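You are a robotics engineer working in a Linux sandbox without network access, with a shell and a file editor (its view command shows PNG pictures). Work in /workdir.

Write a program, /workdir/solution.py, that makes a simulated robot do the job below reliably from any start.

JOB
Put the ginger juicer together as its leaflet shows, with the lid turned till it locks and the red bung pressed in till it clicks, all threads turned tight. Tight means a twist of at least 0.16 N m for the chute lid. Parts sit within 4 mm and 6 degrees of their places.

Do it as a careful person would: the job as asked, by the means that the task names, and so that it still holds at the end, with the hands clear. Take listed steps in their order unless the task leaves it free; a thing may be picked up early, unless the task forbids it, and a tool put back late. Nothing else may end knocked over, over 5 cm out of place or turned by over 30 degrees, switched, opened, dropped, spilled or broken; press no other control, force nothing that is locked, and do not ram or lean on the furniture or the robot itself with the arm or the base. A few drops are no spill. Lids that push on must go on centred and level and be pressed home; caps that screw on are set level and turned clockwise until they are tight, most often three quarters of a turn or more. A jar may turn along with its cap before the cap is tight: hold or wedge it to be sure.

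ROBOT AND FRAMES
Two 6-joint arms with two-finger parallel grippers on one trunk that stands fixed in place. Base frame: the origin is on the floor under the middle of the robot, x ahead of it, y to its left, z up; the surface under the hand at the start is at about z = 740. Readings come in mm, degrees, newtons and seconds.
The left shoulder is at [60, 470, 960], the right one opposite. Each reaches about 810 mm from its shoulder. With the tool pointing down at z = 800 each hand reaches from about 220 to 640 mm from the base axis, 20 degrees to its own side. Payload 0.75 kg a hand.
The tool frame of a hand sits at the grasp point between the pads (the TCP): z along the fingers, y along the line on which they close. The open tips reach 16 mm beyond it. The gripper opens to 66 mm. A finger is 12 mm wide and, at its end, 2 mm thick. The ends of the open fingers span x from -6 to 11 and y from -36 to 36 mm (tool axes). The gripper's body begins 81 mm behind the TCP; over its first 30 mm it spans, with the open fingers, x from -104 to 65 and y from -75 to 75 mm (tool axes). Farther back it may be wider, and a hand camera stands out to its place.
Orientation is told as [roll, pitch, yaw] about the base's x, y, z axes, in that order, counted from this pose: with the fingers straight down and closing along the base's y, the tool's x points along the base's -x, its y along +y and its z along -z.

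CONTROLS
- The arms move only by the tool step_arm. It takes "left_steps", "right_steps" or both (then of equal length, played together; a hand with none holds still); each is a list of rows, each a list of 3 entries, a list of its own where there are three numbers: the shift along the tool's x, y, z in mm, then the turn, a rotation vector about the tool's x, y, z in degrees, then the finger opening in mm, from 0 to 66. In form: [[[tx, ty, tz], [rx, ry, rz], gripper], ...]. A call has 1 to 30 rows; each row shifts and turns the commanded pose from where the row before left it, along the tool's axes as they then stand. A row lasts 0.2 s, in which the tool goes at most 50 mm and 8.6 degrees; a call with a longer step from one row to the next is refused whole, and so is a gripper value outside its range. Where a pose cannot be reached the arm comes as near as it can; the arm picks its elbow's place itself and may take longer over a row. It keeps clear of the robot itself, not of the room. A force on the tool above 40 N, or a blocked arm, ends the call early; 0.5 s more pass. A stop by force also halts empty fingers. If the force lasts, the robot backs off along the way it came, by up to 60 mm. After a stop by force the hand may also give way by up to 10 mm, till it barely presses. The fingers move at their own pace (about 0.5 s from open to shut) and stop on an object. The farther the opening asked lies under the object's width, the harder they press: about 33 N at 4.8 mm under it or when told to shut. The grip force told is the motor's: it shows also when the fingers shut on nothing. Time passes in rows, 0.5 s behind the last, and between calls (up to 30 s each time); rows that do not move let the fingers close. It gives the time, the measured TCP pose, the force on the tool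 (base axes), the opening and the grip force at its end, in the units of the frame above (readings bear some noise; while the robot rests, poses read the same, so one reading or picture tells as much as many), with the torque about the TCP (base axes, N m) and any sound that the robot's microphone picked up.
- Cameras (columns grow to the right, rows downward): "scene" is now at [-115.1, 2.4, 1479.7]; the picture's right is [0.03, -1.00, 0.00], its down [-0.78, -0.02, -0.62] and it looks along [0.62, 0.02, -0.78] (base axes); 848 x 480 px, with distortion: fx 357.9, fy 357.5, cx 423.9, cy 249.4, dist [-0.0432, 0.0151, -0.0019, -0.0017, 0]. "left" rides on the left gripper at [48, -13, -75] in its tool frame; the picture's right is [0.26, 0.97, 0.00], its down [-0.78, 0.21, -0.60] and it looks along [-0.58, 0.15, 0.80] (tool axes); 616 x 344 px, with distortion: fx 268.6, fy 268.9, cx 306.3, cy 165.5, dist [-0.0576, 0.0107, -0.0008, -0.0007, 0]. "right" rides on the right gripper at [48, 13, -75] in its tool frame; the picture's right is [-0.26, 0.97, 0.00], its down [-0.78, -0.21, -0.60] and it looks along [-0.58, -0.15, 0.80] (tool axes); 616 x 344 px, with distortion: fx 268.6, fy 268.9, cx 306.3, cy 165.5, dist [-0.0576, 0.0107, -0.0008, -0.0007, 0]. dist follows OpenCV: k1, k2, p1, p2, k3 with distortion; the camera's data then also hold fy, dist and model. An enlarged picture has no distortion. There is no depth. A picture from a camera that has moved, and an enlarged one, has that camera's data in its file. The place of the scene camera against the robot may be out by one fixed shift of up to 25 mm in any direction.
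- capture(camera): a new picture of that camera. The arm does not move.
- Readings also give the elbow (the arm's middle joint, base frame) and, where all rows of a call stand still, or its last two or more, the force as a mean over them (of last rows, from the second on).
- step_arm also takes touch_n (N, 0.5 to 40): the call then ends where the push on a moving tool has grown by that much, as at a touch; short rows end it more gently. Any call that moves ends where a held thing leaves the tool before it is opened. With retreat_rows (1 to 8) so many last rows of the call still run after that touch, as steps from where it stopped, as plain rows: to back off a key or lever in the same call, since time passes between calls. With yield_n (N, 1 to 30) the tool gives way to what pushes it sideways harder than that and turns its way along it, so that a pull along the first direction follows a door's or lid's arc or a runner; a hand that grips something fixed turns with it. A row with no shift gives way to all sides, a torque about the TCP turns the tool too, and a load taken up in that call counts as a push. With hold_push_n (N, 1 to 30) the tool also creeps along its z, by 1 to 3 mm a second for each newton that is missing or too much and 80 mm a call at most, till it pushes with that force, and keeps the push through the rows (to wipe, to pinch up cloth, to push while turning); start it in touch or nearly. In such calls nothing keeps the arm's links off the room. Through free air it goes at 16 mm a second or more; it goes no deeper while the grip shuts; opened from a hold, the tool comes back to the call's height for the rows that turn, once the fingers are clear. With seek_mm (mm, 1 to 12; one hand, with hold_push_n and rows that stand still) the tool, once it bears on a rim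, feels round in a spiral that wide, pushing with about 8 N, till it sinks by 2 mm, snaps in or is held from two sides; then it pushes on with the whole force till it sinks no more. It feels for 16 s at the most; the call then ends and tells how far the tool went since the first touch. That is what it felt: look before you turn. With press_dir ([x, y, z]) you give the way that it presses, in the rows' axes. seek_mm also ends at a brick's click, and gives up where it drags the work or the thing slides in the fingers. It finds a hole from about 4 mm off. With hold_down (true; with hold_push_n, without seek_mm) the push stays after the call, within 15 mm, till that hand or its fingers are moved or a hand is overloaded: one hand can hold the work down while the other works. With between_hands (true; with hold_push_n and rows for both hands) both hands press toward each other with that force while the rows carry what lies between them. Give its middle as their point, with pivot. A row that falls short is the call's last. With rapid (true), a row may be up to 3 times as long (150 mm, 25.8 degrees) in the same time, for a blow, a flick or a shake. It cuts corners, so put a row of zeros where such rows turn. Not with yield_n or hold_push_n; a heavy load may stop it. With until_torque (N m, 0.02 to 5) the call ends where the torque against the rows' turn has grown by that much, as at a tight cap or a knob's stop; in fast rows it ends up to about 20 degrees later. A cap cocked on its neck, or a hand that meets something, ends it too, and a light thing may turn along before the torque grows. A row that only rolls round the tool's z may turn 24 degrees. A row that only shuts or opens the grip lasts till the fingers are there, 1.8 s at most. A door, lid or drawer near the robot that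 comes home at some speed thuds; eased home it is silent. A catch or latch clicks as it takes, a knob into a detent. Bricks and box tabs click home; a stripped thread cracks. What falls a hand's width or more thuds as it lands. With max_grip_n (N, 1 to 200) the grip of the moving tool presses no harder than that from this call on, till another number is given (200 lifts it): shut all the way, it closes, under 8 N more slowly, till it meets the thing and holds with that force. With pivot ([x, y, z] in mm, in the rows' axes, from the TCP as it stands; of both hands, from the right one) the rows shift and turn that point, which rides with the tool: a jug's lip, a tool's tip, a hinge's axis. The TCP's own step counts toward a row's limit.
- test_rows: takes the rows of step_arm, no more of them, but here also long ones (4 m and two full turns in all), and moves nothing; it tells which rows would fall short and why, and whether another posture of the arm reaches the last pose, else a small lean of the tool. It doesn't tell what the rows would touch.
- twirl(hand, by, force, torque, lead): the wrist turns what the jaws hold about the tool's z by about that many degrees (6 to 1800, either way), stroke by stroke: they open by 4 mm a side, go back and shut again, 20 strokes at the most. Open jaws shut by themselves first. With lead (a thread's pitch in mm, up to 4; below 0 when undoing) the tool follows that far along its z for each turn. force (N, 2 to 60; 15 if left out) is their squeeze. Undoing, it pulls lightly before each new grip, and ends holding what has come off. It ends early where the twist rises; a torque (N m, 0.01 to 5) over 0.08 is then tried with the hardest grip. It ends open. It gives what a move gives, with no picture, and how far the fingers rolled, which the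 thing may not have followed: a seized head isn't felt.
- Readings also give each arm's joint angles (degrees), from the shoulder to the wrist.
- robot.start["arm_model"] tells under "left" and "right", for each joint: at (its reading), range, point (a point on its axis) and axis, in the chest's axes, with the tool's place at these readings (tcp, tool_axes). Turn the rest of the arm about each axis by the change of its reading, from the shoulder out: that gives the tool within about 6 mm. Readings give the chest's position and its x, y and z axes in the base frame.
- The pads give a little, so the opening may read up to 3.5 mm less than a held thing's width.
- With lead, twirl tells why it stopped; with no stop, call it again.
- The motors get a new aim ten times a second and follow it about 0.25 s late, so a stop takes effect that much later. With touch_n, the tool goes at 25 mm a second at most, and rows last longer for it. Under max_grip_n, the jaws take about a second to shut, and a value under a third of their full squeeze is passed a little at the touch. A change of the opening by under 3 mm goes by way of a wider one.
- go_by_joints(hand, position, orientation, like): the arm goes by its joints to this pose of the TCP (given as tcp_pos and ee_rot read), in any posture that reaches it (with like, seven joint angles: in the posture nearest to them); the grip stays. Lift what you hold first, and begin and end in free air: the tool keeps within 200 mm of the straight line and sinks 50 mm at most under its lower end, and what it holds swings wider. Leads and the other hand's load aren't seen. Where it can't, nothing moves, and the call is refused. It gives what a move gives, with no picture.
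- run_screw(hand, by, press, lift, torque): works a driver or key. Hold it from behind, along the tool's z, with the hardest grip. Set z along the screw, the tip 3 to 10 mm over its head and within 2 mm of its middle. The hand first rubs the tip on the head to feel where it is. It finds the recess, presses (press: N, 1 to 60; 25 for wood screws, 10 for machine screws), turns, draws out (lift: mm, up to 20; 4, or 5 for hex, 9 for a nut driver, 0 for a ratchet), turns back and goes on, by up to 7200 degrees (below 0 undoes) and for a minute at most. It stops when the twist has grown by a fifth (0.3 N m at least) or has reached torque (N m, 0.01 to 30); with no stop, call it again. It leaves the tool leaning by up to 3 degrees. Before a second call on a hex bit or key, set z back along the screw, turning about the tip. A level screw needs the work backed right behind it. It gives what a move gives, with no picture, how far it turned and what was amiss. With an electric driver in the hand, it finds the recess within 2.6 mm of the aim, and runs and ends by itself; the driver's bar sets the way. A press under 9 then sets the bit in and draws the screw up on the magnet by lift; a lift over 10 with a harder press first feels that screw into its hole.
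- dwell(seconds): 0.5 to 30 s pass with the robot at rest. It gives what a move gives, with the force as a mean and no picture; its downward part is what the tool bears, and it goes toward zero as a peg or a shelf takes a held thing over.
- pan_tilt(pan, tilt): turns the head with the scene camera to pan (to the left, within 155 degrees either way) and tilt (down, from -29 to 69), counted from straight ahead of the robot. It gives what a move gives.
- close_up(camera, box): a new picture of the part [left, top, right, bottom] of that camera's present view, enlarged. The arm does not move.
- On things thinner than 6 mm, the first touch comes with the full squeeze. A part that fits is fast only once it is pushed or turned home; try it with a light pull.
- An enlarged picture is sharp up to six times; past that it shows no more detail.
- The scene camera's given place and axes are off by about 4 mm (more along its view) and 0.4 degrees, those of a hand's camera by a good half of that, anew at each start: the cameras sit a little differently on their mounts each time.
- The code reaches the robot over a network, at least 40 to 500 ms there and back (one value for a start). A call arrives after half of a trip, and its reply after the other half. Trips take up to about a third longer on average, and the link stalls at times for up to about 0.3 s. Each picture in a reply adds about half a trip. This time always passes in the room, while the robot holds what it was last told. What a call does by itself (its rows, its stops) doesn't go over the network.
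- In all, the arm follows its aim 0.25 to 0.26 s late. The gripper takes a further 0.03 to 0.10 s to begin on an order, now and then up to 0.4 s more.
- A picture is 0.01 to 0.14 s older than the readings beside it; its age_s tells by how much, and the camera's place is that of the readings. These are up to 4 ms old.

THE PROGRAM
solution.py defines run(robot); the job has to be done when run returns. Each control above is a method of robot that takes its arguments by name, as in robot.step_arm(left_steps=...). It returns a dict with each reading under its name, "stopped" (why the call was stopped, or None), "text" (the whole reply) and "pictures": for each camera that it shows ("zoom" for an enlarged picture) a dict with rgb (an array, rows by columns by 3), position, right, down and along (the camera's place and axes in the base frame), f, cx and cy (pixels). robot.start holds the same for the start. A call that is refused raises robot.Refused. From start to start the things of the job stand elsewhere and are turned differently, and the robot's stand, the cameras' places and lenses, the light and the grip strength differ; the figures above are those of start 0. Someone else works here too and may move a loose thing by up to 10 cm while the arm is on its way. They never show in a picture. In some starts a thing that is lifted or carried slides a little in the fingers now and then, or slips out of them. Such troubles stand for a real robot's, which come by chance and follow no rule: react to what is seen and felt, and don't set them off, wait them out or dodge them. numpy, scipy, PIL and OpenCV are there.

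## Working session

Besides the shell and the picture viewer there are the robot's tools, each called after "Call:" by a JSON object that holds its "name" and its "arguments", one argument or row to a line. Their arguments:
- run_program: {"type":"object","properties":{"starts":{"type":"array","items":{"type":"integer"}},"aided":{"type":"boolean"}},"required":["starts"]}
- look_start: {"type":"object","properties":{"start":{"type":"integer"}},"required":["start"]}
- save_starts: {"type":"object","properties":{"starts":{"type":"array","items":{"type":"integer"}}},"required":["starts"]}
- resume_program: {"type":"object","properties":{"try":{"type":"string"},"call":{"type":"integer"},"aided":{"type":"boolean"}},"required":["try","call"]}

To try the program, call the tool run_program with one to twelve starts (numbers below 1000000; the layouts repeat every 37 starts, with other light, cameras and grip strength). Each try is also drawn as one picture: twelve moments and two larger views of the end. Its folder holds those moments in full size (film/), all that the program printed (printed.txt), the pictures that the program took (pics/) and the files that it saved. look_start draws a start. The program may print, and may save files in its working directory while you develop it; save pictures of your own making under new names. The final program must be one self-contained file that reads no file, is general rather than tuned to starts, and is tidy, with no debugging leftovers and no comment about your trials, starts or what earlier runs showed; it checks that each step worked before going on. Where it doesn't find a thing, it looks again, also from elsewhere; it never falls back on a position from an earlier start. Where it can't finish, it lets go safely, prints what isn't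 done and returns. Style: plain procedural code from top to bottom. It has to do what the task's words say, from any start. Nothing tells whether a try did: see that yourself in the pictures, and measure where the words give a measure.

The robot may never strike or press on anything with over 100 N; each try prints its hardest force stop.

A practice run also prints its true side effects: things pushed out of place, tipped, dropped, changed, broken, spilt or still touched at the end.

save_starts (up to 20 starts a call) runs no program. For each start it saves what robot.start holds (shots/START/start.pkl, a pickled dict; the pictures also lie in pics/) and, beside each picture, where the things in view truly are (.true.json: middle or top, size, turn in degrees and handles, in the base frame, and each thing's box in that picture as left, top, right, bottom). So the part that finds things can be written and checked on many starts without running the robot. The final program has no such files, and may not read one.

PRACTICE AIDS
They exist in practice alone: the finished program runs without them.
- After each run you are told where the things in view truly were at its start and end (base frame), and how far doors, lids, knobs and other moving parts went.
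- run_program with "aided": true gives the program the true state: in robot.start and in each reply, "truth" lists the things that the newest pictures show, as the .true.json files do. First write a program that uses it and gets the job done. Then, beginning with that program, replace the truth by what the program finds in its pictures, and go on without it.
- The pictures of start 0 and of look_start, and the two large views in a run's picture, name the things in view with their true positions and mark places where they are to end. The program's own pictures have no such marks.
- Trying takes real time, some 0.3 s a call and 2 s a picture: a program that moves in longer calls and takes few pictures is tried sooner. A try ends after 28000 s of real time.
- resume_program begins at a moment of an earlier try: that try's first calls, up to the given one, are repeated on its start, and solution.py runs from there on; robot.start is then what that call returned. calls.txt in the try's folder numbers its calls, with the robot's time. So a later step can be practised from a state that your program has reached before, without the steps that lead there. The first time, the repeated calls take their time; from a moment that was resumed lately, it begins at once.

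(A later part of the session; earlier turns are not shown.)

```bash
cd /workdir; cat src/50_motion.py src/55_routes.py
```

```text
# ---------------------------------------------------------------- where a hand truly is

SAG = np.array([0.0, 0.15, 0.15, 0.4, 0.4, 0.0])
STICTION = np.array([0.13, 0.55, 0.38, 0.19, 0.22, 0.19])
SOFTNESS = np.array([0.15, 0.15, 0.15, 0.4, 0.4, 0.4])
ROOM_PIVOT = np.array([450.0, 0.0, 800.0])
OFFSET, FLEX, TOOL, ROOM, LOCAL = slice(0, 6), slice(6, 12), slice(12, 18), slice(18, 24), slice(24, 30)
ERROR_PRIOR = np.r_[0.8, 0.8, 1.0, 1.5, 1.5, 1.5, 0, 0.08, 0.08, 0.5, 0.5, 0, 3, 3, 3, 1.2, 1.2, 1.2,
                    11, 11, 3, 0.4, 0.4, 0.6, 0.9, 0.9, 0.9, 0.3, 0.3, 0.3]


def weight_torques(hand, q):
    """What the arm's own weight puts on each joint (N m)."""
    upper, fore, wrist, tool = links(hand, q)
    at_wrist = 7.8 * (tool[:3, 3] - 10 * tool[:3, 0] - 110 * tool[:3, 2] - wrist[:3, 3])
    at_elbow = at_wrist + (7.8 * FOREARM + 7.4 * 170) * fore[:3, 2]
    at_shoulder = at_elbow + (15.2 * UPPER_ARM + 7.8 * 200) * upper[:3, 2]
    pairs = ((upper[:3, 1], at_shoulder), (upper[:3, 1], at_elbow), (fore[:3, 2], at_wrist), (wrist[:3, 1], at_wrist))
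    return np.array([0.0] + [axis[1] * moment[0] - axis[0] * moment[1] for axis, moment in pairs] + [0.0]) / 1000


def new_arm(reply, hand):
    q = joints_for(hand, read_pose(reply, hand), 200)
    return dict(hand=hand, q=q, aim=q - SAG * weight_torques(hand, q), unsure=np.ones(6), opening=WIDEST,
                width=reply[hand + '_width'], error=np.zeros(30), doubt=np.diag(ERROR_PRIOR ** 2), held=None, grasp=None)


def true_pose(arm, q=None):
    """Where the fingers are in the room when the joints read q."""
    q, e = arm['q'] if q is None else q, arm['error']
    T = tool_at(arm['hand'], q + e[OFFSET] + e[FLEX] * weight_torques(arm['hand'], q)) @ twist(e[TOOL], np.zeros(3))
    T = twist(e[ROOM], ROOM_PIVOT) @ T
    return twist(e[LOCAL], T[:3, 3]) @ T


def joints_to(arm, T, slack=0.0):
    """The joint readings at which the fingers truly are at T, or None."""
    e = arm['error']
    T = inverse(twist(e[ROOM], ROOM_PIVOT)) @ twist(-e[LOCAL], T[:3, 3]) @ T @ inverse(twist(e[TOOL], np.zeros(3)))
    q = joints_for(arm['hand'], T, 30)
    if q is None:
        return None
    q = q - e[OFFSET] - e[FLEX] * weight_torques(arm['hand'], q)
    return q if (q > JOINT_LOW - slack).all() and (q < JOINT_HIGH + slack).all() else None


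def error_effects(arm):
    """How the true pose shifts and turns with each entry of the arm's error."""
    J, T = jacobian(arm['hand'], arm['q']), tool_at(arm['hand'], arm['q'])
    room = np.eye(6)
    room[:3, 3:] = np.radians(np.cross(np.eye(3), T[:3, 3] - ROOM_PIVOT)).T
    return np.hstack([J, J * weight_torques(arm['hand'], arm['q']), np.kron(np.eye(2), T[:3, :3]), room, np.eye(6)])


def learn_error(arm, shift, remaining):
    """Take in that a picture put the hand off by this shift, with this uncertainty left."""
    H = error_effects(arm)
    before = H @ arm['doubt'] @ H.T
    gain = arm['doubt'] @ H.T @ np.linalg.inv(before)
    arm['error'] = arm['error'] + gain @ shift
    arm['doubt'] = arm['doubt'] - gain @ (before - remaining) @ gain.T


def take_readings(arm, T):
    """Note a new reading of the tool. The local part of the error fades as the arm moves on."""
    q = joints_for(arm['hand'], T, 200)
    if q is None:
        return
    kept = np.ones(30)
    kept[LOCAL] = 0.985 * np.exp(-np.linalg.norm(q - arm['q']) / 40)
    arm['q'], arm['error'] = q, arm['error'] * kept
    arm['doubt'] = arm['doubt'] * np.outer(kept, kept) + np.diag((1 - kept ** 2) * ERROR_PRIOR ** 2)


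# ---------------------------------------------------------------- moving an arm

class Trouble(Exception):
    """A step did not go as planned."""


def send(job, arm, aims, **options):
    """Drive the joints' aim through these points, one row each."""
    hand, reply = arm['hand'], None
    poses = [tool_at(hand, q) for q in [arm['aim']] + list(aims)]
    steps = [inverse(a) @ b for a, b in zip(poses, poses[1:])]
    rows = [[step[:3, 3].tolist(), turn_of(step[:3, :3]).tolist(), float(arm['opening'])] for step in steps]
    for first in range(0, len(rows), 30):
        reply = job['robot'].step_arm(**{hand + '_steps': rows[first:first + 30]}, **options)
        job['sounds'] += [line for line in reply['text'].splitlines() if 'click' in line or 'thud' in line or 'crack' in line]
        if reply['stopped']:
            break
    take_readings(arm, read_pose(reply, hand))
    arm['width'], arm['aim'] = reply[hand + '_width'], aims[-1]
    if reply['stopped']:
        arm['aim'], arm['unsure'] = arm['q'] - SAG * weight_torques(hand, arm['q']), np.ones(6)
    if arm['held']:
        job['things'][arm['held']]['T'] = true_pose(arm) @ inverse(arm['grasp'])
    return reply


def drive(job, arm, path, free=True, push=None, **options):
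    """Move through these joint readings, leading the joints by their sag and stiction and by what a push (N) needs."""
    hand, start = arm['hand'], arm['q']
    aims, behind, way = [], start, np.zeros(6)
    for q in path:
        ahead = np.abs(q - behind) > 0.1
        way, behind = np.where(ahead, np.sign(q - behind), way), np.where(ahead, q, behind)
        aims.append(q - SAG * weight_torques(hand, q) + STICTION * way)
    if push is not None:
        lead = SOFTNESS * (np.degrees(jacobian(hand, path[-1])[:3]).T @ push) / 1000
        aims += [aims[-1] + lead * s for s in np.linspace(0, 1, 7)[1:]]
    reply = send(job, arm, aims, **options)
    if free and not reply['stopped']:
        gain = np.abs(way) * arm['unsure']
        arm['aim'] = arm['aim'] + gain * (arm['q'] - path[-1])
        arm['unsure'] = np.maximum(arm['unsure'] - 0.5 * gain, 0.35)
    return reply


def between(A, B, share):
    return frame(A[:3, 3] + share * (B[:3, 3] - A[:3, 3]), turn(share * turn_of(B[:3, :3] @ A[:3, :3].T)) @ A[:3, :3])


def glide(job, arm, T, pace=8.0, **options):
    """Move the fingers along a straight line to T, by about so many mm a row."""
    start = true_pose(arm)
    length = max(np.linalg.norm(T[:3, 3] - start[:3, 3]), 4 * np.linalg.norm(turn_of(T[:3, :3] @ start[:3, :3].T)))
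    count = int(length / pace) + 1
    path = [joints_to(arm, between(start, T, (k + 1) / count), 5) for k in range(count)]
    if any(q is None for q in path) or np.abs(np.diff([arm['q']] + path, axis=0)).max() > 25:
        raise Trouble('a straight move is out of reach')
    return drive(job, arm, path, **options)


def miss(arm, T, point):
    """By how much a point that rides with the tool misses where it would be with the tool at T."""
    return apply(true_pose(arm), point) - apply(T, point)


def settle(job, arm, T, point=PAD, within=0.9, pace=8.0):
    """Go to T and correct till the point is there, as far as the sticky joints let it."""
    for attempt in range(5):
        glide(job, arm, T, pace)
        if np.linalg.norm(miss(arm, T, point) * [1, 1, 0.4]) < within * (1 + 0.15 * attempt):
            break


def set_fingers(job, arm, opening, **options):
    arm['opening'] = float(np.clip(opening, 0, WIDEST))
    return send(job, arm, [arm['aim']], **options)


def raised(T, by, direction=UP):
    return frame(T[:3, 3] + by * direction, T[:3, :3])


# ---------------------------------------------------------------- keeping clear

def ground_under(job, points):
    inside = np.abs(apply(inverse(job['things']['board']['T']), points)[..., :2]) < BOARD_HALF + 2
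    return np.where(inside.all(-1), BOARD_Z, TABLE_Z)


def finger_bodies(T, width, shapes):
    return [dict(shape=shapes[side], T=T @ frame([0, side * width / 2, 0])) for side in (-1, 1)]


def arm_bodies(arm):
    """The fingers, the palm, the forearm and the upper arm, where they are now."""
    T = true_pose(arm)
    upper, fore, _, _ = links(arm['hand'], arm['q'])
    off = T @ inverse(tool_at(arm['hand'], arm['q']))
    return finger_bodies(T, arm['width'], FINGER_SCREENS) + [
        dict(shape=PALM, T=T), dict(shape=LIMB, T=off @ fore), dict(shape=LIMB, T=off @ upper)]


def surface(bodies):
    return np.vstack([apply(body['T'], body['shape']['skin'][:, :3]) for body in bodies])


def obstacles(job, without, more=()):
    """The surfaces of all things but one, ready for distance queries."""
    bodies = [thing for name, thing in job['things'].items() if name not in ('board', without)]
    return cKDTree(surface(bodies + job['fences'] + list(more)))


def other_arm(job, arm):
    return job['arms'][HANDS[arm['hand'] == 'left']]


def clearance(job, tree, points, far=45.0):
    points = points[points[:, 2] < tree.maxes[2] + far]
    if not len(points):
        return far
    nearest = tree.query(points, distance_upper_bound=far)[0].min()
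    return float(min(far, nearest, (points[:, 2] - ground_under(job, points)).min()))


def hand_points(width):
    """Surface points in the tool's frame: of the finger ends, and of the rest of the hand."""
    return (surface(finger_bodies(np.eye(4), width, FINGER_ENDS)),
            surface(finger_bodies(np.eye(4), width, FINGER_ROOTS) + [dict(shape=PALM, T=np.eye(4))]))


def forearm_points(hand, q):
    return apply(links(hand, q)[1], LIMB['skin'][:, :3])


def lifted_to(arm, q, height):
    """The same hand pose at a greater height, drawn back towards the shoulder as far as that needs."""
    T = true_pose(arm, q)
    if height <= T[2, 3]:
        return q
    back = unit((SHOULDER[arm['hand']] - T[:3, 3]) * [1, 1, 0])
    for retreat in np.arange(0, 160, 15):
        high = joints_to(arm, raised(raised(T, height - T[2, 3]), retreat, back), 4)
        if high is not None and np.abs(high - q).max() < 90:
            return high
    return q


def rows_through(hand, corners, pace=30.0):
    """Joint readings, one for each row, along straight stretches in joint space; slower at the corners."""
    path = []
    for a, b in zip(corners, corners[1:]):
        if np.abs(b - a).max() < 0.01:
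            continue
        poses = [tool_at(hand, a + (b - a) * s) for s in np.linspace(0, 1, 13)]
        longest = max(max(np.linalg.norm(B[:3, 3] - A[:3, 3]) / pace, np.linalg.norm(turn_of(B[:3, :3] @ A[:3, :3].T)) / 6.5)
                      for A, B in zip(poses, poses[1:]))
        weights = np.r_[0.4, np.ones(int(12 * longest)), 0.6, 0.3]
        path += [a + (b - a) * s for s in np.cumsum(weights) / weights.sum()]
    return path or [corners[-1]]


def route(job, arm, goal):
    """Corners of a way to the goal that keeps clear, and by how much it falls short of the clearance wanted."""
    tree = obstacles(job, arm['held'], arm_bodies(other_arm(job, arm)))
    points = np.vstack(hand_points(max(arm['opening'], arm['width'])))
    if arm['held']:
        points = np.vstack([points, apply(inverse(arm['grasp']), SHAPES[arm['held']]['skin'][::3, :3])])

    def room_at(q):
        return clearance(job, tree, np.vstack([apply(true_pose(arm, q), points), forearm_points(arm['hand'], q)]))

    ends = [(true_pose(arm, q)[:3, 3], max(room_at(q), 1.0)) for q in (arm['q'], goal)]
    ways = []
    for height in (0, 850, 890, 930, 970, 1010, 1060, 1120, 1180):
        corners = [arm['q'], lifted_to(arm, arm['q'], height), lifted_to(arm, goal, height), goal]
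        shortfall = 0.0
        for q in rows_through(arm['hand'], corners, 20.0):
            place = true_pose(arm, q)[:3, 3]
            wanted = min(32.0, *[0.7 * room + 0.2 * np.linalg.norm(place - end) for end, room in ends])
            shortfall = max(shortfall, 1 - room_at(q) / wanted)
            if ways and shortfall >= min(way[1] for way in ways):
                break
        ways.append((corners, shortfall))
        if shortfall <= 0:
            break
    return min(ways, key=lambda way: way[1])


def travel(job, arm, goal):
    """Go through free air to these joint readings."""
    if goal is None:
        raise Trouble('a pose is out of reach')
    corners, shortfall = route(job, arm, goal)
    if shortfall > 0.6:
        raise Trouble('there is no clear way')
    reply = drive(job, arm, rows_through(arm['hand'], corners))
    if reply['stopped']:
        raise Trouble('a move was stopped: %s' % reply['stopped'])


def park(job, arm):
    rest = joints_for(arm['hand'], frame([215, np.sign(SHOULDER[arm['hand']][1]) * 520, 1120], TOOL_DOWN))
    rest[5] = np.clip(arm['q'][5], -150, 150)
    if np.abs(rest - arm['q']).max() > 4:
        travel(job, arm, rest)
```

```bash
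cd /workdir; cat src/60_looking.py src/70_planning.py
```

```text
# ---------------------------------------------------------------- looking with a hand's camera

def calibrate_camera(arm, reply):
    """Find where the camera sits on the hand, from the outline of the fingers in its picture."""
    view = view_of(reply['pictures'][arm['hand']])
    view['T'] = arm['nominal'] = inverse(read_pose(reply, arm['hand'])) @ view['T']
    fit([view], finger_bodies(np.eye(4), arm['width'], FINGER_ENDS), [freedom([view], view['T'][:3, 3], 2.3, 0.2)], guesses=60)
    arm['camera'] = view['T']


def hand_view(job, arm):
    view = view_of(job['robot'].capture(camera=arm['hand'])['pictures'][arm['hand']])
    take_readings(arm, view['T'] @ inverse(arm['nominal']))
    T = true_pose(arm)
    view['T'], view['screens'] = T @ arm['camera'], finger_bodies(T, arm['width'], FINGER_SCREENS)
    if arm['held']:
        job['things'][arm['held']]['T'] = T @ inverse(arm['grasp'])
    return view


def middle_of(thing):
    return apply(thing['T'], thing['shape']['middle'])


def play(job, name, mm):
    """The freedom of a thing that may be off by about so many mm, staying on what it rests on."""
    thing = job['things'][name]
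    members = [job['things'][n] for n in ['base'] + job['mounted']] if name == 'base' else [thing]
    degrees = np.degrees(mm / thing['shape']['reach'])
    spin = degrees if name in ('base', 'bowl', 'auger') else 0.01
    if name in job['mounted'] or thing['T'][2, 2] > 0.9995:
        lean = 0.5 if name in job['mounted'] else 0.02
        return freedom(members, thing['T'][:3, 3], [mm, mm, lean], [lean, lean, spin], thing['T'][:3, :3])
    return freedom(members, middle_of(thing), mm, [degrees, degrees, spin], thing['T'][:3, :3])


def scene_view(job, centre, size):
    """An enlarged picture from the head's camera that spans about so many mm around a point."""
    wide = job['scene']
    pixel, depth = project(wide, centre)
    height, width = wide['image'].shape[:2]
    half = np.clip(size * wide['f'][0] / depth[0] / height, 1 / 6, 1) * np.array([width, height]) / 2
    middle = np.clip(pixel[0], half, [width, height] - half)
    view = view_of(job['robot'].close_up(camera='scene', box=np.r_[middle - half, middle + half].tolist())['pictures']['zoom'])
    view['T'] = job['scene shift'] @ view['T']
    view['screens'] = [body for arm in job['arms'].values() for body in arm_bodies(arm)]
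    return view


def in_view(view, thing):
    pixels, depth = project(view, middle_of(thing))
    margin = -view['f'][0] * thing['shape']['reach'] / max(depth[0], 30)
    return bool(in_picture(view, pixels, depth, margin)[0] and depth[0] < 1.6 * view['f'][0])


def fit_held(job, arm, view):
    """Find how the held part sits between the fingers; gives the freedom that it is left with."""
    thing, T = job['things'][arm['held']], true_pose(arm)
    start, tries = thing['T'], []
    for mm, degrees, guesses in (([1.5, 0.8, 1.5], [2, 3, 2], 40), ([5, 2, 5], [5, 14, 10], 150)):
        thing['T'] = start
        slip = freedom([thing], apply(T, PAD), mm, degrees, T[:3, :3])
        share = fit([view], [thing], [slip], guesses=guesses)[0][0]
        tries.append((share - 0.04 * len(tries), thing['T'], slip))
        if share > 0.9:
            break
    _, thing['T'], slip = max(tries, key=lambda t: t[0])
    return dict(slip, root=np.linalg.cholesky(4 * slip['doubt'] + 0.1 * np.eye(6)))


def look(job, arm, from_head=None, **loose):
    """Take a picture with the hand's camera, and one of a point from the head if asked, and correct by them the
    hand's pose, its load and the loose things (name=mm).

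    Gives, for each thing in view, the share of its edges that were seen and their number.
    """
    things, views = job['things'], [hand_view(job, arm)]
    if from_head is not None:
        views.append(scene_view(job, from_head, 190))
    slips = [fit_held(job, arm, views[0])] if arm['held'] else []
    names = [name for name, thing in things.items()
             if name in ('board', 'base', arm['held']) or any(in_view(view, thing) for view in views)]
    before = {name: thing['T'] for name, thing in things.items()}
    H = error_effects(arm)
    rig = dict(members=[views[0]] + views[0]['screens'] + [things[arm['held']] for _ in slips], pivot=true_pose(arm)[:3, 3],
               root=np.linalg.cholesky(H @ arm['doubt'] @ H.T))
    freedoms = [rig] + slips + [play(job, name, mm) for name, mm in loose.items() if name in names]
    guesses = int(np.clip(25 * np.abs(rig['root'][:3]).max() + 15 * max(loose.values(), default=0), 30, 250))
    seen = dict(zip(names, fit(views, [things[name] for name in names], freedoms, guesses=guesses)))
    standing = np.array([seen[name] for name in names if name != arm['held']])
    seen['all'] = (standing[:, 0] @ standing[:, 1] / max(standing[:, 1].sum(), 1), int(standing[:, 1].sum()))
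    if seen['all'][0] > 0.45 and seen['all'][1] > 30:
        learn_error(arm, rig['shift'], rig['doubt'])
    else:
        for name, T in before.items():
            things[name]['T'] = T
    if arm['held']:
        arm['grasp'] = inverse(things[arm['held']]['T']) @ true_pose(arm)
    report_look(job, arm, views, seen, rig)  # dev
    return seen


# ---------------------------------------------------------------- choosing grasps

TILTS = (-50, -40, -30, -15, 0, 12, 22, 30, 37, 44, 50, 57)
AZIMUTHS = range(0, 360, 15)


def grasp_on(grip, azimuth, tilt):
    """The tool's pose in a part's frame; a positive tilt brings the hand's camera over the part."""
    R = about_z(azimuth) @ about_y(tilt) @ TOOL_DOWN
    along_wall = -(tilt + 6) ** 3 / 20000 if grip[0] else 0
    return frame(about_z(azimuth) @ [along_wall, grip[0], grip[1]] - R @ PAD, R)


def grips_of(name):
    """The ways to hold a part; a wall can be pinched on either side."""
    return [(side * radius, height, thickness) for radius, height, thickness in PARTS[name]['grips']
            for side in ((-1, 1) if radius else (1,))]


def opening_for(grip, letting_go=False):
    return min(WIDEST, grip[2] + (9 if letting_go else 20))


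def way_out(T):
    """The direction nearest to straight up in which the fingers slide off what lies between them."""
    return unit(UP - T[2, 1] * T[:3, 1])


def stance(job, arm, tree, T, points, rise):
    """What speaks against having the fingers at T and a little above it, and the joints for T."""
    q = joints_to(arm, T)
    high = None if q is None else joints_to(arm, raised(T, rise, way_out(T)))
    if high is None or np.abs(high - q).max() > 40:
        return np.inf, np.zeros(6)
    tips = clearance(job, tree, apply(T, points[0]), 12.0)
    rest = clearance(job, tree, np.vstack([apply(T, points[1]), forearm_points(arm['hand'], q)]), 30.0) if tips > 2.5 else 0
    if rest < 7:
        return np.inf, q
    spare = np.min([q - JOINT_LOW, JOINT_HIGH - q, high - JOINT_LOW, JOINT_HIGH - high], axis=0)
    cramp = (np.maximum(1 - spare / [20, 8, 22, 30, 20, 10], 0) ** 2).sum()
    return 2.5 * cramp + 2 * (1 - tips / 12) ** 2 + 4 * (1 - rest / 30) ** 2 + 0.3 * abs(q[3]) / 90, q


def stances(job, arm, name, T, rise, letting_go):
    """For every grip, tilt and azimuth: the cost and the joints of holding a part that stands at T."""
    tree, grips = obstacles(job, name), grips_of(name)
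    costs = np.full((len(grips), len(TILTS), len(AZIMUTHS)), np.inf)
    joints = np.zeros(costs.shape + (6,))
    if np.linalg.norm(T[:3, 3] - SHOULDER[arm['hand']]) > 900:
        return costs, joints
    for g, grip in enumerate(grips):
        points = hand_points(opening_for(grip, letting_go))
        for t, tilt in enumerate(TILTS):
            for a, azimuth in enumerate(AZIMUTHS):
                grasp = grasp_on(grip, azimuth, tilt)
                cost, joints[g, t, a] = stance(job, arm, tree, T @ grasp, points, rise)
                if cost < np.inf and gap_to(SHAPES[name], apply(grasp, points[1][::2])).min() > 5:
                    costs[g, t, a] = cost
    return costs, joints


def best_move(arm, name, taking, leaving):
    """The best pairing of a stance for taking a part with one for leaving it."""
    tilts = np.array(TILTS)[None, :, None, None]
    pinched = np.array([grip[0] != 0 for grip in grips_of(name)])[:, None, None, None]
    swings = np.abs(taking[1][:, :, :, None] - leaving[1][:, :, None, :])
    costs = (taking[0][..., None] + leaving[0][:, :, None, :] + pinched * (1.5 * name.endswith('cup') + (tilts / 48) ** 6) + ((tilts - 30) / 40) ** 2 + (tilts / 60) ** 4
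             + (swings[..., 3] / 140) ** 4 + (swings[..., 5] / 200) ** 4)
    if name == 'bowl':
        costs = costs + np.where(np.eye(len(AZIMUTHS)), 0, np.inf)
    g, t, a, b = np.unravel_index(costs.argmin(), costs.shape)
    grip = grips_of(name)[g]
    return dict(cost=costs.min(), arm=arm, grip=grip, tilt=TILTS[t], grasp=grasp_on(grip, AZIMUTHS[a], TILTS[t]),
                spin=frame(R=about_z(AZIMUTHS[b] - AZIMUTHS[a])))


def seat_of(job, name):
    """Where a part belongs now: on the axis of the part that takes it."""
    base, into = job['things']['base']['T'], PARTS[name]['into']
    if into == 'base':
        return base @ frame(PARTS[name]['seat'])
    if name == 'bung':
        return frame(apply(job['things'][into]['T'], PARTS[name]['seat'] - PARTS[into]['seat']), base[:3, :3])
    T = base @ frame(PARTS[name]['seat'])
    mouth = T[2, 3] + PARTS[name]['entry']
    axis = job['things'][into]['T']
    T[:2, 3] = apply(axis, [0, 0, mouth - axis[2, 3]])[:2]
    return T


def free_spots(job, name, count):
    """Places on the board, between the arms, where a part can be stood up for the other hand."""
    board, radius = job['things']['board']['T'], np.hypot(*SHAPES[name]['skin'][:, :2].T).max()
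    others = surface([thing for other, thing in job['things'].items() if other not in (name, 'board')])
    foot = 46 if name == 'bowl' else radius
    grid = np.stack(np.meshgrid(*[np.arange(-half + foot + 6, half - foot - 6, 10) for half in BOARD_HALF], [12.0]), -1)
    spots = apply(board, grid.reshape(-1, 3))
    room = cKDTree(others[:, :2]).query(spots[:, :2])[0] - radius
    farthest = np.max([np.linalg.norm((spots - at)[:, :2], axis=1) for at in SHOULDER.values()], axis=0)
    merit = np.where(room > 12, 2.5 * np.minimum(room, 50) - np.maximum(farthest, 560), -np.inf)
    chosen = []
    while len(chosen) < count and merit.max() > -np.inf:
        chosen.append(spots[merit.argmax()])
        merit[np.linalg.norm(spots - chosen[-1], axis=1) < 55] = -np.inf
    return [frame(spot, job['things']['base']['T'][:3, :3]) for spot in chosen]


def plan_move(job, name):
    """The next move for a part: to its seat, or to a spot from which it gets there more easily."""
    arms, seat = job['arms'].values(), seat_of(job, name)
    rise = PARTS[name]['entry'] + 18 - PARTS[name]['fall']
    taking = [stances(job, arm, name, job['things'][name]['T'], 45, False) for arm in arms]
    seating = [stances(job, arm, name, raised(seat, PARTS[name]['fall']), rise, True) for arm in arms]
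    moves = [dict(best_move(arm, name, *pair), spot=None) for arm, *pair in zip(arms, taking, seating)]
    for spot in free_spots(job, name, 6):
        if min(move['cost'] for move in moves) < 4.5:
            break
        there = [stances(job, arm, name, spot, 45, False) for arm in arms]
        onward = min(best_move(arm, name, *pair)['cost'] for arm, *pair in zip(arms, there, seating))
        for arm, *pair in zip(arms, taking, there):
            move = best_move(arm, name, *pair)
            moves.append(dict(move, cost=0.5 * move['cost'] + onward + 2.0, spot=spot))
    move = min(moves, key=lambda m: m['cost'])
    if move['cost'] == np.inf:
        raise Trouble('no hand can take the %s to its place' % name)
    return move
```

```bash
cd /workdir; cat src/80_handling.py dev/harness.py dev/truthjob.py dev/load.py dev/pr.sh dev/looks.py solution.py
```

```text
# ---------------------------------------------------------------- taking and placing

def well_seen(seen, name, share=0.55):
    return name in seen and seen[name][0] > share and seen[name][1] >= 20


def take(job, name, move):
    """Grasp a part as planned and lift it."""
    arm, thing, grasp = move['arm'], job['things'][name], move['grasp']
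    out = way_out(thing['T'] @ grasp)
    ends = hand_points(opening_for(move['grip']))[0]
    near = surface([thing])
    near = near[np.linalg.norm(np.cross(near - apply(thing['T'] @ grasp, PAD), out), axis=1) < move['grip'][2] / 2 + 14]
    depth = (near @ out).max() - (apply(thing['T'] @ grasp, ends) @ out).min()
    arm['opening'] = opening_for(move['grip'])
    travel(job, arm, joints_to(arm, raised(thing['T'] @ grasp, depth + 28, out), 4))
    if not well_seen(look(job, arm, **{name: 2.0}), name):
        raise Trouble('the %s is not where it was' % name)
    settle(job, arm, raised(thing['T'] @ grasp, depth + 5, out), within=2.0)
    if not well_seen(look(job, arm, **{name: 0.7}), name):
        raise Trouble('the %s is not where it was' % name)
    settle(job, arm, raised(thing['T'] @ grasp, depth + 3, out), within=1.0 if arm['opening'] == WIDEST else 1.6)
    glide(job, arm, thing['T'] @ grasp, 5)
    if np.linalg.norm(miss(arm, thing['T'] @ grasp, PAD)) > 1.8:
        glide(job, arm, thing['T'] @ grasp, 5)
    say('take miss', miss(arm, thing['T'] @ grasp, PAD))  # dev
    arm['held'], arm['grasp'], arm['grip'] = name, inverse(thing['T']) @ true_pose(arm), move['grip']
    off_centre = apply(inverse(arm['grasp']), grasp[:3, 3])[1]
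    arm['grasp'] = arm['grasp'] @ frame([0, off_centre, 0])
    set_fingers(job, arm, 0)
    say('width', arm['width'])  # dev
    glide(job, arm, raised(true_pose(arm), 30), 6)
    if not well_seen(look(job, arm), name):
        raise Trouble('the %s is not in the hand' % name)


def put(job, name, move):
    """Bring the held part over its seat or spot, lower it and let go."""
    arm, info, thing = move['arm'], PARTS[name], job['things'][name]
    seated = move['spot'] is None
    entry, fall = (info['entry'], info['fall']) if seated else (0, 0)

    def home():
        return (seat_of(job, name) if seated else move['spot']) @ move['spin']

    def hand_at(height):
        return raised(home() @ arm['grasp'], height)

    def foot():
        return inverse(arm['grasp'])[:3, 3]

    loose = {'base': 0.3, info['into']: 0.4} if seated else {}
    travel(job, arm, joints_to(arm, hand_at(entry + 20), 4))
    for height in (entry + 7, entry + 3):
        if not well_seen(look(job, arm, apply(home(), entry * UP) if seated else None, **loose), name):
            raise Trouble('the %s is no longer in the hand' % name)
        settle(job, arm, hand_at(height), foot(), within=2.0 if height > entry + 5 or not seated else 0.9)
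        say('hover miss', miss(arm, hand_at(height), foot()))  # dev
    if entry - 9 > fall + 5:
        glide(job, arm, hand_at(entry - 9), 4, free=False)
        look(job, arm)
        say('entry miss', miss(arm, hand_at(entry - 9), foot()))  # dev
    glide(job, arm, hand_at(fall if fall else -1.5), 4, free=False)
    look(job, arm)
    say('seat miss', miss(arm, hand_at(fall), foot()))  # dev
    if job.get('stop') == name and seated:  # dev
        return  # dev
    arm['held'] = None
    set_fingers(job, arm, opening_for(move['grip'], True))
    thing['T'] = home()
    if seated:
        job['mounted'].append(name)
    glide(job, arm, raised(true_pose(arm), max(SHAPES[name]['skin'][:, 2].max() - move['grip'][1] - fall, 0) + 24), 7)
    look(job, arm, middle_of(thing), **{name: 1.0})
import sys; sys.path.insert(0,'/workdir/dev')
exec(open('/workdir/dev/load.py').read()); exec(open('/workdir/dev/truthjob.py').read())
from devlib import Log
JOB={}
def say(*a): print(f"[{len(JOB['robot'].log)-1+JOB.get('call0',0)}]",*a,flush=True)
def latest_truth():
    return {KEY[t['name']]:t for n,k,r in JOB['robot'].log[-2:] for t in r.get('truth',[]) if t['name'] in KEY}
def report_look(job,arm,views,seen,rig):
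    k=len(job['robot'].log)-1+job.get('call0',0); th=job['things']
    names=[n for n in seen if n!='all']
    for i,view in enumerate(views):
        img=overlay(view,[th[n] for n in names],scale=924/view['image'].shape[1])
        Image.fromarray(img[:516]).save(f'look{k-len(views)+1+i:03d}.jpg',quality=88)
    tr=latest_truth(); msg=''
    for n in names:
        if n in tr and (n==arm['held'] or n==job.get('focus')):
            c=apply(th[n]['T'],np.array([0,0,SHAPES[n]['skin'][:,2].max()/2])-np.array(OFFS.get(n,[0,0,0.])))
            msg+=f" {n}: est-true {(c-tr[n]['centre']).round(1)} tilt {angle_between(th[n]['T'][:3,2],UP):.1f}/{tr[n]['tilt']} foot {tr[n]['foot_top_z'][0]}"
    say('look',arm['hand'][0],' '.join(f"{n[:5]}={a:.2f}/{b}" for n,(a,b) in seen.items() if b>15),'shift',rig['shift'].round(1),msg)
def checkpoint(job):
    k=len(job['robot'].log)-1+job.get('call0',0)
    d={a:b for a,b in job.items() if a not in('robot','things','fences')}; d['things']={n:{a:b for a,b in t.items() if a!='shape'} for n,t in job['things'].items()}; d['fences']=job['fences']
    pickle.dump(d,open(f'state{k:03d}.pkl','wb')); say('checkpoint')
def restore(robot,path):
    d=pickle.load(open(path,'rb')); JOB.update(d); JOB['robot']=Log(robot); JOB['call0']=int(path[-7:-4])
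    for n,t in JOB['things'].items(): t['shape']=SHAPES[n]
    return JOB
def truth_job(robot,s):
    robot=Log(robot); st=robot.start
    JOB.update(robot=robot,things=things_from_truth(truth_of(s)),mounted=[],fences=[],sounds=[],arms={h:new_arm(st,h) for h in HANDS})
    for a in JOB['arms'].values(): calibrate_camera(a,st)
    return JOB
def start_no(): return int(os.getcwd().split('start')[-1].split('_')[0])
def truth_scene(job):
    r=job['robot']; r.pan_tilt(pan=0,tilt=50); v=view_of(r.capture(camera='scene')['pictures']['scene']); job['scene']=v; job['scene shift']=np.eye(4); T0=v['T'].copy()
    B=list(job['things'].values())
    V=[scene_view(job,job['things']['board']['T'][:3,3]+[0,y,20],420) for y in (-220,220)]
    f=freedom([v]+V,v['T'][:3,3],12,0.5); fit([v],B,[f],guesses=200)
    f=freedom([v]+V,job['things']['board']['T'][:3,3],3,0.4); s=fit(V,B,[f],guesses=30)
    job['scene shift']=v['T']@inverse(T0); say('scene',v['T'][:3,3]-T0[:3,3],np.round([a for a,b in s],2))
def mount_all(job,names):
    for n in names:
        job['focus']=n
        while n not in job['mounted']:
            checkpoint(job)
            m=plan_move(job,n); say('PLAN',n,m['arm']['hand'],m['grip'],m['tilt'],round(m['cost'],1),'relay' if m['spot'] is not None else '')
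            park(job,other_arm(job,m['arm']))
            take(job,n,m); put(job,n,m)
            if m['arm']['held']: job['move']={k:v for k,v in m.items() if k!='arm'}; checkpoint(job); return
    checkpoint(job)
OFFS={'base':[0,-2.5,0],'bowl':[1,-9.5,0]}
def pose_from_truth(n,t,board):
    S=SHAPES[n]; R=about_z(t['yaw']); c=np.array(t['centre'],float); h=S['skin'][:,2].max()
    if t['tilt']>45:
        R=about_z(t['yaw'])@about_y(90) if LIE==0 else about_z(t['yaw']+LIE)@about_y(t['tilt'])
    elif t['tilt']>0:
        l=apply(inverse(board),c)[:2]; k=np.argmax(np.abs(l)-BOARD_HALF); out=board[:3,k]*np.sign(l[k])
        R=turn(np.cross(UP,out)*t['tilt'])@R
    else: return frame(np.r_[c[:2],t['foot_top_z'][0]]+R@np.array(OFFS.get(n,[0,0,0.])),R)
    return frame(c+R@(np.array(OFFS.get(n,[0,0,0.]))-[0,0,h/2]),R)
LIE=0
def things_from_truth(tr):
    board=pose_from_truth('board',tr['board'],None)
    return {n:dict(shape=SHAPES[n],T=pose_from_truth(n,t,board)) for n,t in tr.items()}
def report_look(*a): pass
import glob as _g
for _f in sorted(_g.glob('/workdir/src/*.py'))+['/workdir/dev/tools.py']:
    exec(compile(open(_f).read(),_f,'exec'),globals())
#!/bin/bash
# pr.sh RUN [from-call] : short view of a run's print-out
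d=$(ls -d /workdir/runs/$1* | head -1)
awk -v f=${2:-0} '{n=$1; gsub(/[][]/,"",n); if (n+0>=f || $1 !~ /^\[/) print}' $d/printed.txt | grep -v '^\.\.\.\.' | sed -E 's/ (board|holde|base|juice|pulp |sieve|bowl|bung|cage|strai|auger|lid|hoppe|pushe)=0\.[7-9][0-9]\/[0-9]+//g; s/ [a-z ]{3,5}=1\.00\/[0-9]+//g; s/  +/ /g; s/\[ /[/g; s/ \]/]/g' | cut -c1-200
import sys,glob,numpy as np
from PIL import Image
d=glob.glob(f'/workdir/runs/{sys.argv[1]}*')[0]
ims=[Image.open(f'{d}/look{int(k):03d}.jpg') for k in sys.argv[2:]]
w,h=ims[0].size; c=2 if len(ims)<=4 else 3; k=1 if c==2 else 2/3
w,h=int(w*k),int(h*k); M=Image.new('RGB',(w*min(c,len(ims)),h*((len(ims)+c-1)//c)))
for i,im in enumerate(ims): M.paste(im.resize((w,h),Image.LANCZOS),(i%c*w,i//c*h))
M.save('/tmp/m.png')
exec(open('/workdir/dev/harness.py').read())
def run(robot):
    job=truth_job(robot,start_no())
    try:
        for a in job['arms'].values(): look(job,a)
        for a in job['arms'].values(): park(job,a)
        truth_scene(job); job['stop']='bung'
        mount_all(job,['pulp cup','juice cup','sieve','bowl','bung'])
    finally:
        job['robot'].save(); print(job['sounds']); print('.'*1500)
```

```bash
cd /workdir; dev/pr.sh 013_start2 100 | tail -50; echo; dev/pr.sh 013_start0 85 | tail -30; cat dev/devlib.py; cat dev/tools.py; cat dev/plan_all.py
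```

```text
[101] look l all=0.86/427 shift [1.4 -3.5 2.6 1.2 -1.1 -0.1] bowl: est-true [-0.2 -0.3 -0.3] tilt 0.0/0 foot 752.0
[105] look l all=0.82/453 shift [0.4 0.1 -0.1 0. 0.1 -0.1] bowl: est-true [0. -0.2 -0.3] tilt 0.0/0 foot 752.0
[109] take miss [0.09 0.87 -0.73]
[110] width 4.2
[112] look l board=0.54/24 all=0.82/113 shift [0.9 -0.3 -0.1 0.2 -0.2 0.4] bowl: est-true [1. 0.3 -0.4] tilt 1.0/1 foot 770.0
[115] look l bowl=0.64/715 board=0.60/45 all=0.81/1569 shift [-0.9 1.4 -0.5 -0.1 0.2 -0.1] bowl: est-true [0.4 -0.7 -0.6] tilt 0.7/1 foot 899.0
[116] hover miss [-0.39 -0.8 1.95]
[118] look l bowl=0.63/713 all=0.79/1462 shift [0.1 -0. -0. 0.1 -0. -0.] bowl: est-true [0.3 -0.6 -1.7] tilt 0.1/1 foot 885.0
[119] hover miss [-0.55 0.12 -0.42]
[121] look l base=0.66/197 pulp =0.63/104 all=0.72/476 shift [-0.5 -0.1 0. 0. -0.1 -0.] bowl: est-true [0.2 -0.4 -1.6] tilt 0.9/1 foot 870.0
[121] entry miss [1.33 -1.12 2.69]
[123] look l base=0.68/195 all=0.75/353 shift [0.2 0.1 -0.2 -0. -0.1 -0.] bowl: est-true [0.4 -1. -1.2] tilt 0.1/1 foot 851.0
[123] seat miss [1.22 -0.18 0.05]
[127] look l board=0.65/48 all=0.79/2000 shift [-0.3 -0.1 0. 0. 0. -0.] bowl: est-true [0.2 -0.4 -0.5] tilt 0.3/0 foot 852.0
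[127] checkpoint
[127] PLAN bung right (0, 17, 20.8) 37 1.6 
[131] look r all=0.89/247 shift [-0.6 0.3 -0.6 0.1 0. -0.1] bung: est-true [0.1 0.1 0.1] tilt 0.0/0 foot 758.0
[133] look r board=0.59/17 all=0.86/220 shift [-0.4 -0.3 0. -0. -0.1 -0.1] bung: est-true [-0.1 0. 0.1] tilt 0.0/0 foot 758.0
[135] take miss [-0.99 -0.28 -0.46]
[136] width 19.5
[138] look r board=0.44/18 all=0.88/138 shift [1.1 0.7 0.4 0.1 -0.3 0.6] bung: est-true [0.2 -0.1 -0.4] tilt 1.1/1 foot 786.0
[142] look r bowl=0.63/325 board=0.64/59 all=0.79/1612 shift [0.4 0. 0.2 -0.1 -0.2 -0.] bung: est-true [-0.4 -0.5 0.8] tilt 0.7/1 foot 903.0
[143] hover miss [0.26 0.75 -4.4]
[145] look r base=0.69/458 bowl=0.63/233 board=0.62/40 all=0.79/1364 shift [-0.2 0.1 -0. -0. 0. 0.] bung: est-true [0.1 -1. 0.4] tilt 2.3/1 foot 887.0
[146] hover miss [0.28 -0.38 -1.53]
[148] look r base=0.61/217 bowl=0.20/180 all=0.65/831 shift [-0.1 -0.1 -0.2 0. -0. 0.] bung: est-true [0.3 -0.6 0.2] tilt 2.3/4 foot 877.0
[148] seat miss [-2.21 2.43 0.71]
[148] checkpoint

[111] hover miss [-4.84 0.05 29.11]
[113] look r all=0.87/254 shift [0.1 -0.1 0.2 0. 0. -0.] sieve: est-true [0. -0.3 0.2] tilt 0.2/0 foot 787.0
[113] seat miss [-6.3 -0.25 35.19]
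Traceback (most recent call last):
 File "solution.py", line 8, in run
 mount_all(job,['pulp cup','juice cup','sieve','bowl','bung'])
 ~~~~~~~~~^^^^^^^^^^^^^^^^^^^^^^^^^^^^^^^^^^^^^^^^^^^^^^^^^^^^
 File "<string>", line 48, in mount_all
 File "/workdir/src/80_handling.py", line 75, in put
 glide(job, arm, raised(true_pose(arm), max(SHAPES[name]['skin'][:, 2].max() - move['grip'][1] - fall, 0) + 24), 7)
 ~~~~~^^^^^^^^^^^^^^^^^^^^^^^^^^^^^^^^^^^^^^^^^^^^^^^^^^^^^^^^^^^^^^^^^^^^^^^^^^^^^^^^^^^^^^^^^^^^^^^^^^^^^^^^^^^^^
 File "/workdir/src/50_motion.py", line 134, in glide
 return drive(job, arm, path, **options)
 File "/workdir/src/50_motion.py", line 114, in drive
 reply = send(job, arm, aims, **options)
 File "/workdir/src/50_motion.py", line 90, in send
 reply = job['robot'].step_arm(**{hand + '_steps': rows[first:first + 30]}, **options)
 File "/workdir/dev/devlib.py", line 22, in f
 t=time.time(); r=getattr(s.r,n)(**k); d=s.strip(r); d['wall']=time.time()-t; s.log.append((n,k,d)); return r
 ~~~~~~~~~~~~~~^^^^^
Refused: row 1 steps farther than a row can; nothing moved
import numpy as np, pickle, time
from scipy.spatial.transform import Rotation as Rot
R0=np.diag([-1.,1,-1])
def read_pose(r,h):
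    T=np.eye(4); T[:3,:3]=Rot.from_euler('xyz',r[h+'_ee_rot'],degrees=True).as_matrix()@R0; T[:3,3]=r[h+'_tcp_pos']; return T
def rpy(R): return Rot.from_matrix(R@R0.T).as_euler('xyz',degrees=True)
def pose(p,yaw=0,tilt=0,roll=0):
    T=np.eye(4); T[:3,:3]=Rot.from_euler('ZY',[yaw,-tilt],degrees=True).as_matrix()@R0@Rot.from_euler('z',roll,degrees=True).as_matrix(); T[:3,3]=p; return T
def rows(A,B,w,mm=40,deg=7):
    rv=Rot.from_matrix(A[:3,:3].T@B[:3,:3]).as_rotvec()
    n=int(max(1,np.ceil(np.linalg.norm(B[:3,3]-A[:3,3])/mm),np.ceil(np.degrees(np.linalg.norm(rv))/deg)))
    out=[]
    for i in range(n):
        R=A[:3,:3]@Rot.from_rotvec(rv*i/n).as_matrix()
        out.append([(R.T@(B[:3,3]-A[:3,3])/n).tolist(),np.degrees(rv/n).tolist(),w])
    return out
class Log:
    def __init__(s,robot): s.r=robot; s.log=[('start',{},s.strip(robot.start))]; s.start=robot.start; s.Refused=robot.Refused
    def strip(s,r): return {k:({c:{a:b for a,b in p.items() if a!='rgb'} for c,p in v.items()} if k=='pictures' else v) for k,v in r.items() if k not in('scene','left','right','zoom')}
    def __getattr__(s,n):
        def f(**k):
            t=time.time(); r=getattr(s.r,n)(**k); d=s.strip(r); d['wall']=time.time()-t; s.log.append((n,k,d)); return r
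        return f
    def save(s): pickle.dump(s.log,open('log.pkl','wb'))
import json, glob, pickle, os, time
from PIL import Image
np.set_printoptions(precision=2,suppress=True,linewidth=200)
def load_view(path):
    path=path.replace('.png','')
    p=json.load(open(path+'.json')); p['rgb']=np.array(Image.open(path+'.png').convert('RGB')); return view_of(p)
def overlay(view,bodies,others=(),crop=None,scale=1,gamma=0.7):
    img=((np.clip(view['image'],0,255)/255)**gamma*255).astype(np.uint8)
    E=[edges_in(view,b,list(bodies)+list(others)) for b in bodies]
    x0=y0=0
    if crop is not None:
        if np.isscalar(crop):
            c=project(view,apply(bodies[0]['T'],bodies[0]['shape']['middle']))[0][0]; x0,y0=int(c[0]-crop/2),int(c[1]-crop/2); w=h=crop
        else: x0,y0,w,h=crop
        img=cv2.warpAffine(img,np.float32([[1,0,-x0],[0,1,-y0]]),(w,h))
    img=cv2.resize(img,None,fx=scale,fy=scale,interpolation=cv2.INTER_CUBIC)
    for P,px,n in E:
        if not len(px): continue
        off,st=edge_peaks(edge_profiles(view,px,n,5),5); met=((np.abs(off)<1.1)&(st>0.15)).any(1)
        for (u,v),m in zip(px,met):
            cv2.circle(img,(int(((u-x0+.5)*scale-.5)*16),int(((v-y0+.5)*scale-.5)*16)),18,(0,90,255) if m else (255,0,255),-1,cv2.LINE_AA,4)
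    return img
def sheet(imgs,cols,path='/tmp/m.png'):
    h=max(i.shape[0] for i in imgs); w=max(i.shape[1] for i in imgs)
    M=np.zeros((h*((len(imgs)+cols-1)//cols),w*cols,3),np.uint8)
    for k,i in enumerate(imgs): M[k//cols*h:k//cols*h+i.shape[0],k%cols*w:k%cols*w+i.shape[1]]=i
    Image.fromarray(M).save(path)
KEY={'juicer base':'base','juice cup':'juice cup','froth sieve':'sieve','pulp cup':'pulp cup','juicing bowl':'bowl','wiper cage':'cage','strainer screen':'strainer','juicer auger':'auger','feed hopper':'hopper','ginger pusher':'pusher','spout bung':'bung','chute lid':'lid','bung holder':'holder','juicer prep board':'board'}
def truth_of(s):
    out={}
    for c in ('scene','left','right'):
        for t in json.load(open(f'/workdir/shots/{s%37}/pics/000_{c}.true.json'))['things']:
            if t['name'] in KEY: out[KEY[t['name']]]=t
    return out
exec(open('/workdir/dev/load.py').read()); exec(open('/workdir/dev/truthjob.py').read())
import sys
for s in map(int,sys.argv[1:]):
    st=pickle.load(open(f'/workdir/shots/{s}/start.pkl','rb')); tr=truth_of(s)
    if len(tr)<14: print(s,'missing',set(SHAPES)-set(tr)); 
    if 'board' not in tr: continue
    job=dict(things=things_from_truth(tr),mounted=[],fences=[],arms={h:new_arm(st,h) for h in HANDS})
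    for h,a in job['arms'].items(): a['q']=joints_for(h,frame([215,np.sign(SHOULDER[h][1])*520,1120],TOOL_DOWN))
    out=[]; t=time.time()
    for n in PARTS:
        if n in job['things']:
          for k in range(3):
            try: m=plan_move(job,n)
            except Trouble: out.append(n[:4]+':FAIL'); break
            out.append(f"{n[:4]}:{m['arm']['hand'][0]}{m['tilt']}{'p' if m['grip'][0] else ''}{'>' if m['spot'] is not None else ''}={m['cost']:.1f}")
            if m['spot'] is None: break
            job['things'][n]['T']=m['spot']@m['spin']
        job['things'][n]=dict(shape=SHAPES[n],T=seat_of(job,n)); job['mounted'].append(n)
    print(s,job['things']['base']['T'][:2,3].round(),round(tr['base']['yaw']),' '.join(out),round(time.time()-t),flush=True)
```

```bash
cd /workdir; ls runs/013_start2 | tr '\n' ' '; tail -20 runs/013_start2/calls.txt | cut -c1-200; cat shots/2/pics/000_scene.true.json | head -c 3000
```

```text
calls.txt film film.png log.pkl look001.jpg look002.jpg look010.jpg look013.jpg look021.jpg look024.jpg look025.jpg look027.jpg look028.jpg look035.jpg look038.jpg look039.jpg look042.jpg look044.jpg look053.jpg look055.jpg look056.jpg look058.jpg look059.jpg look065.jpg look068.jpg look069.jpg look072.jpg look074.jpg look080.jpg look083.jpg look084.jpg look087.jpg look088.jpg look092.jpg look095.jpg look096.jpg look101.jpg look105.jpg look112.jpg look114.jpg look115.jpg look117.jpg look118.jpg look121.jpg look123.jpg look126.jpg look127.jpg look131.jpg look133.jpg look138.jpg look141.jpg look142.jpg look144.jpg look145.jpg look148.jpg pics printed.txt solution.py state008.pkl state039.pkl state069.pkl state096.pkl state127.pkl state148.pkl 129 183.3 s step_arm
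130 187.7 s step_arm
131 187.8 s capture
132 189.1 s step_arm
133 189.1 s capture
134 190.0 s step_arm
135 191.6 s step_arm
136 192.6 s step_arm
137 194.4 s step_arm
138 194.4 s capture
139 201.7 s step_arm
140 205.1 s step_arm
141 205.1 s capture
142 205.2 s close_up
143 206.8 s step_arm
144 206.8 s capture
145 206.9 s close_up
146 208.4 s step_arm
147 209.8 s step_arm
148 209.9 s capture
{"time_s": 0.0, "things": [{"name": "juicer base", "centre": [552.0, -24.0, 816.0], "size": [272.0, 125.0, 128.0], "yaw": -54.0, "tilt": 0, "foot_top_z": [752.0, 880.0], "box": [364, 163, 450, 238]}, {"name": "juice cup", "centre": [580.0, -243.0, 788.0], "size": [57.0, 57.0, 72.0], "yaw": -91.0, "tilt": 0, "foot_top_z": [752.0, 824.0], "box": [468, 174, 490, 204]}, {"name": "froth sieve", "centre": [459.0, -425.0, 752.0], "size": [58.0, 58.0, 24.0], "yaw": -145.0, "tilt": 0, "foot_top_z": [740.0, 764.0], "box": [533, 214, 555, 231]}, {"name": "pulp cup", "centre": [360.0, -202.0, 788.0], "size": [57.0, 57.0, 72.0], "yaw": 94.0, "tilt": 0, "foot_top_z": [752.0, 824.0], "box": [465, 231, 491, 263]}, {"name": "juicing bowl", "centre": [603.0, 246.0, 783.0], "size": [182.0, 108.0, 62.0], "yaw": 6.0, "tilt": 0, "foot_top_z": [752.0, 814.0], "box": [301, 180, 340, 218]}, {"name": "wiper cage", "centre": [421.0, 349.0, 777.0], "size": [79.0, 79.0, 50.0], "yaw": -36.0, "tilt": 0, "foot_top_z": [752.0, 802.0], "box": [256, 226, 292, 260]}, {"name": "strainer screen", "centre": [404.0, 195.0, 779.0], "size": [68.0, 68.0, 55.0], "yaw": 46.0, "tilt": 0, "foot_top_z": [752.0, 807.0], "box": [315, 228, 344, 259]}, {"name": "juicer auger", "centre": [289.0, 371.0, 773.0], "size": [50.0, 48.0, 56.0], "yaw": -167.0, "tilt": 24, "foot_top_z": [734.0, 812.0], "box": [246, 276, 270, 296]}, {"name": "feed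 hopper", "centre": [328.0, -30.0, 768.0], "size": [59.0, 59.0, 32.0], "yaw": 110.0, "tilt": 0, "foot_top_z": [752.0, 784.0], "box": [402, 253, 426, 274]}, {"name": "ginger pusher", "centre": [308.0, -274.0, 791.0], "size": [42.0, 42.0, 78.0], "yaw": 76.0, "tilt": 0, "foot_top_z": [752.0, 830.0], "box": [499, 250, 517, 273]}, {"name": "spout bung", "centre": [353.0, -341.0, 769.0], "size": [21.0, 21.0, 22.0], "yaw": -91.0, "tilt": 0, "foot_top_z": [758.0, 780.0], "box": [522, 246, 532, 254]}, {"name": "chute lid", "centre": [574.0, -360.0, 778.0], "size": [99.0, 99.0, 52.0], "yaw": 84.0, "tilt": 0, "foot_top_z": [752.0, 804.0], "box": [498, 180, 530, 209]}, {"name": "juicer prep board", "centre": [472.0, -17.0, 746.0], "size": [760.0, 335.0, 12.0], "yaw": -91.0, "tilt": 0, "foot_top_z": [740.0, 752.0], "box": [266, 184, 549, 285]}, {"name": "bung holder", "centre": [353.0, -341.0, 759.0], "size": [32.0, 30.0, 14.0], "yaw": -91.0, "tilt": 0, "foot_top_z": [752.0, 766.0], "box": [519, 247, 532, 259]}]}
```

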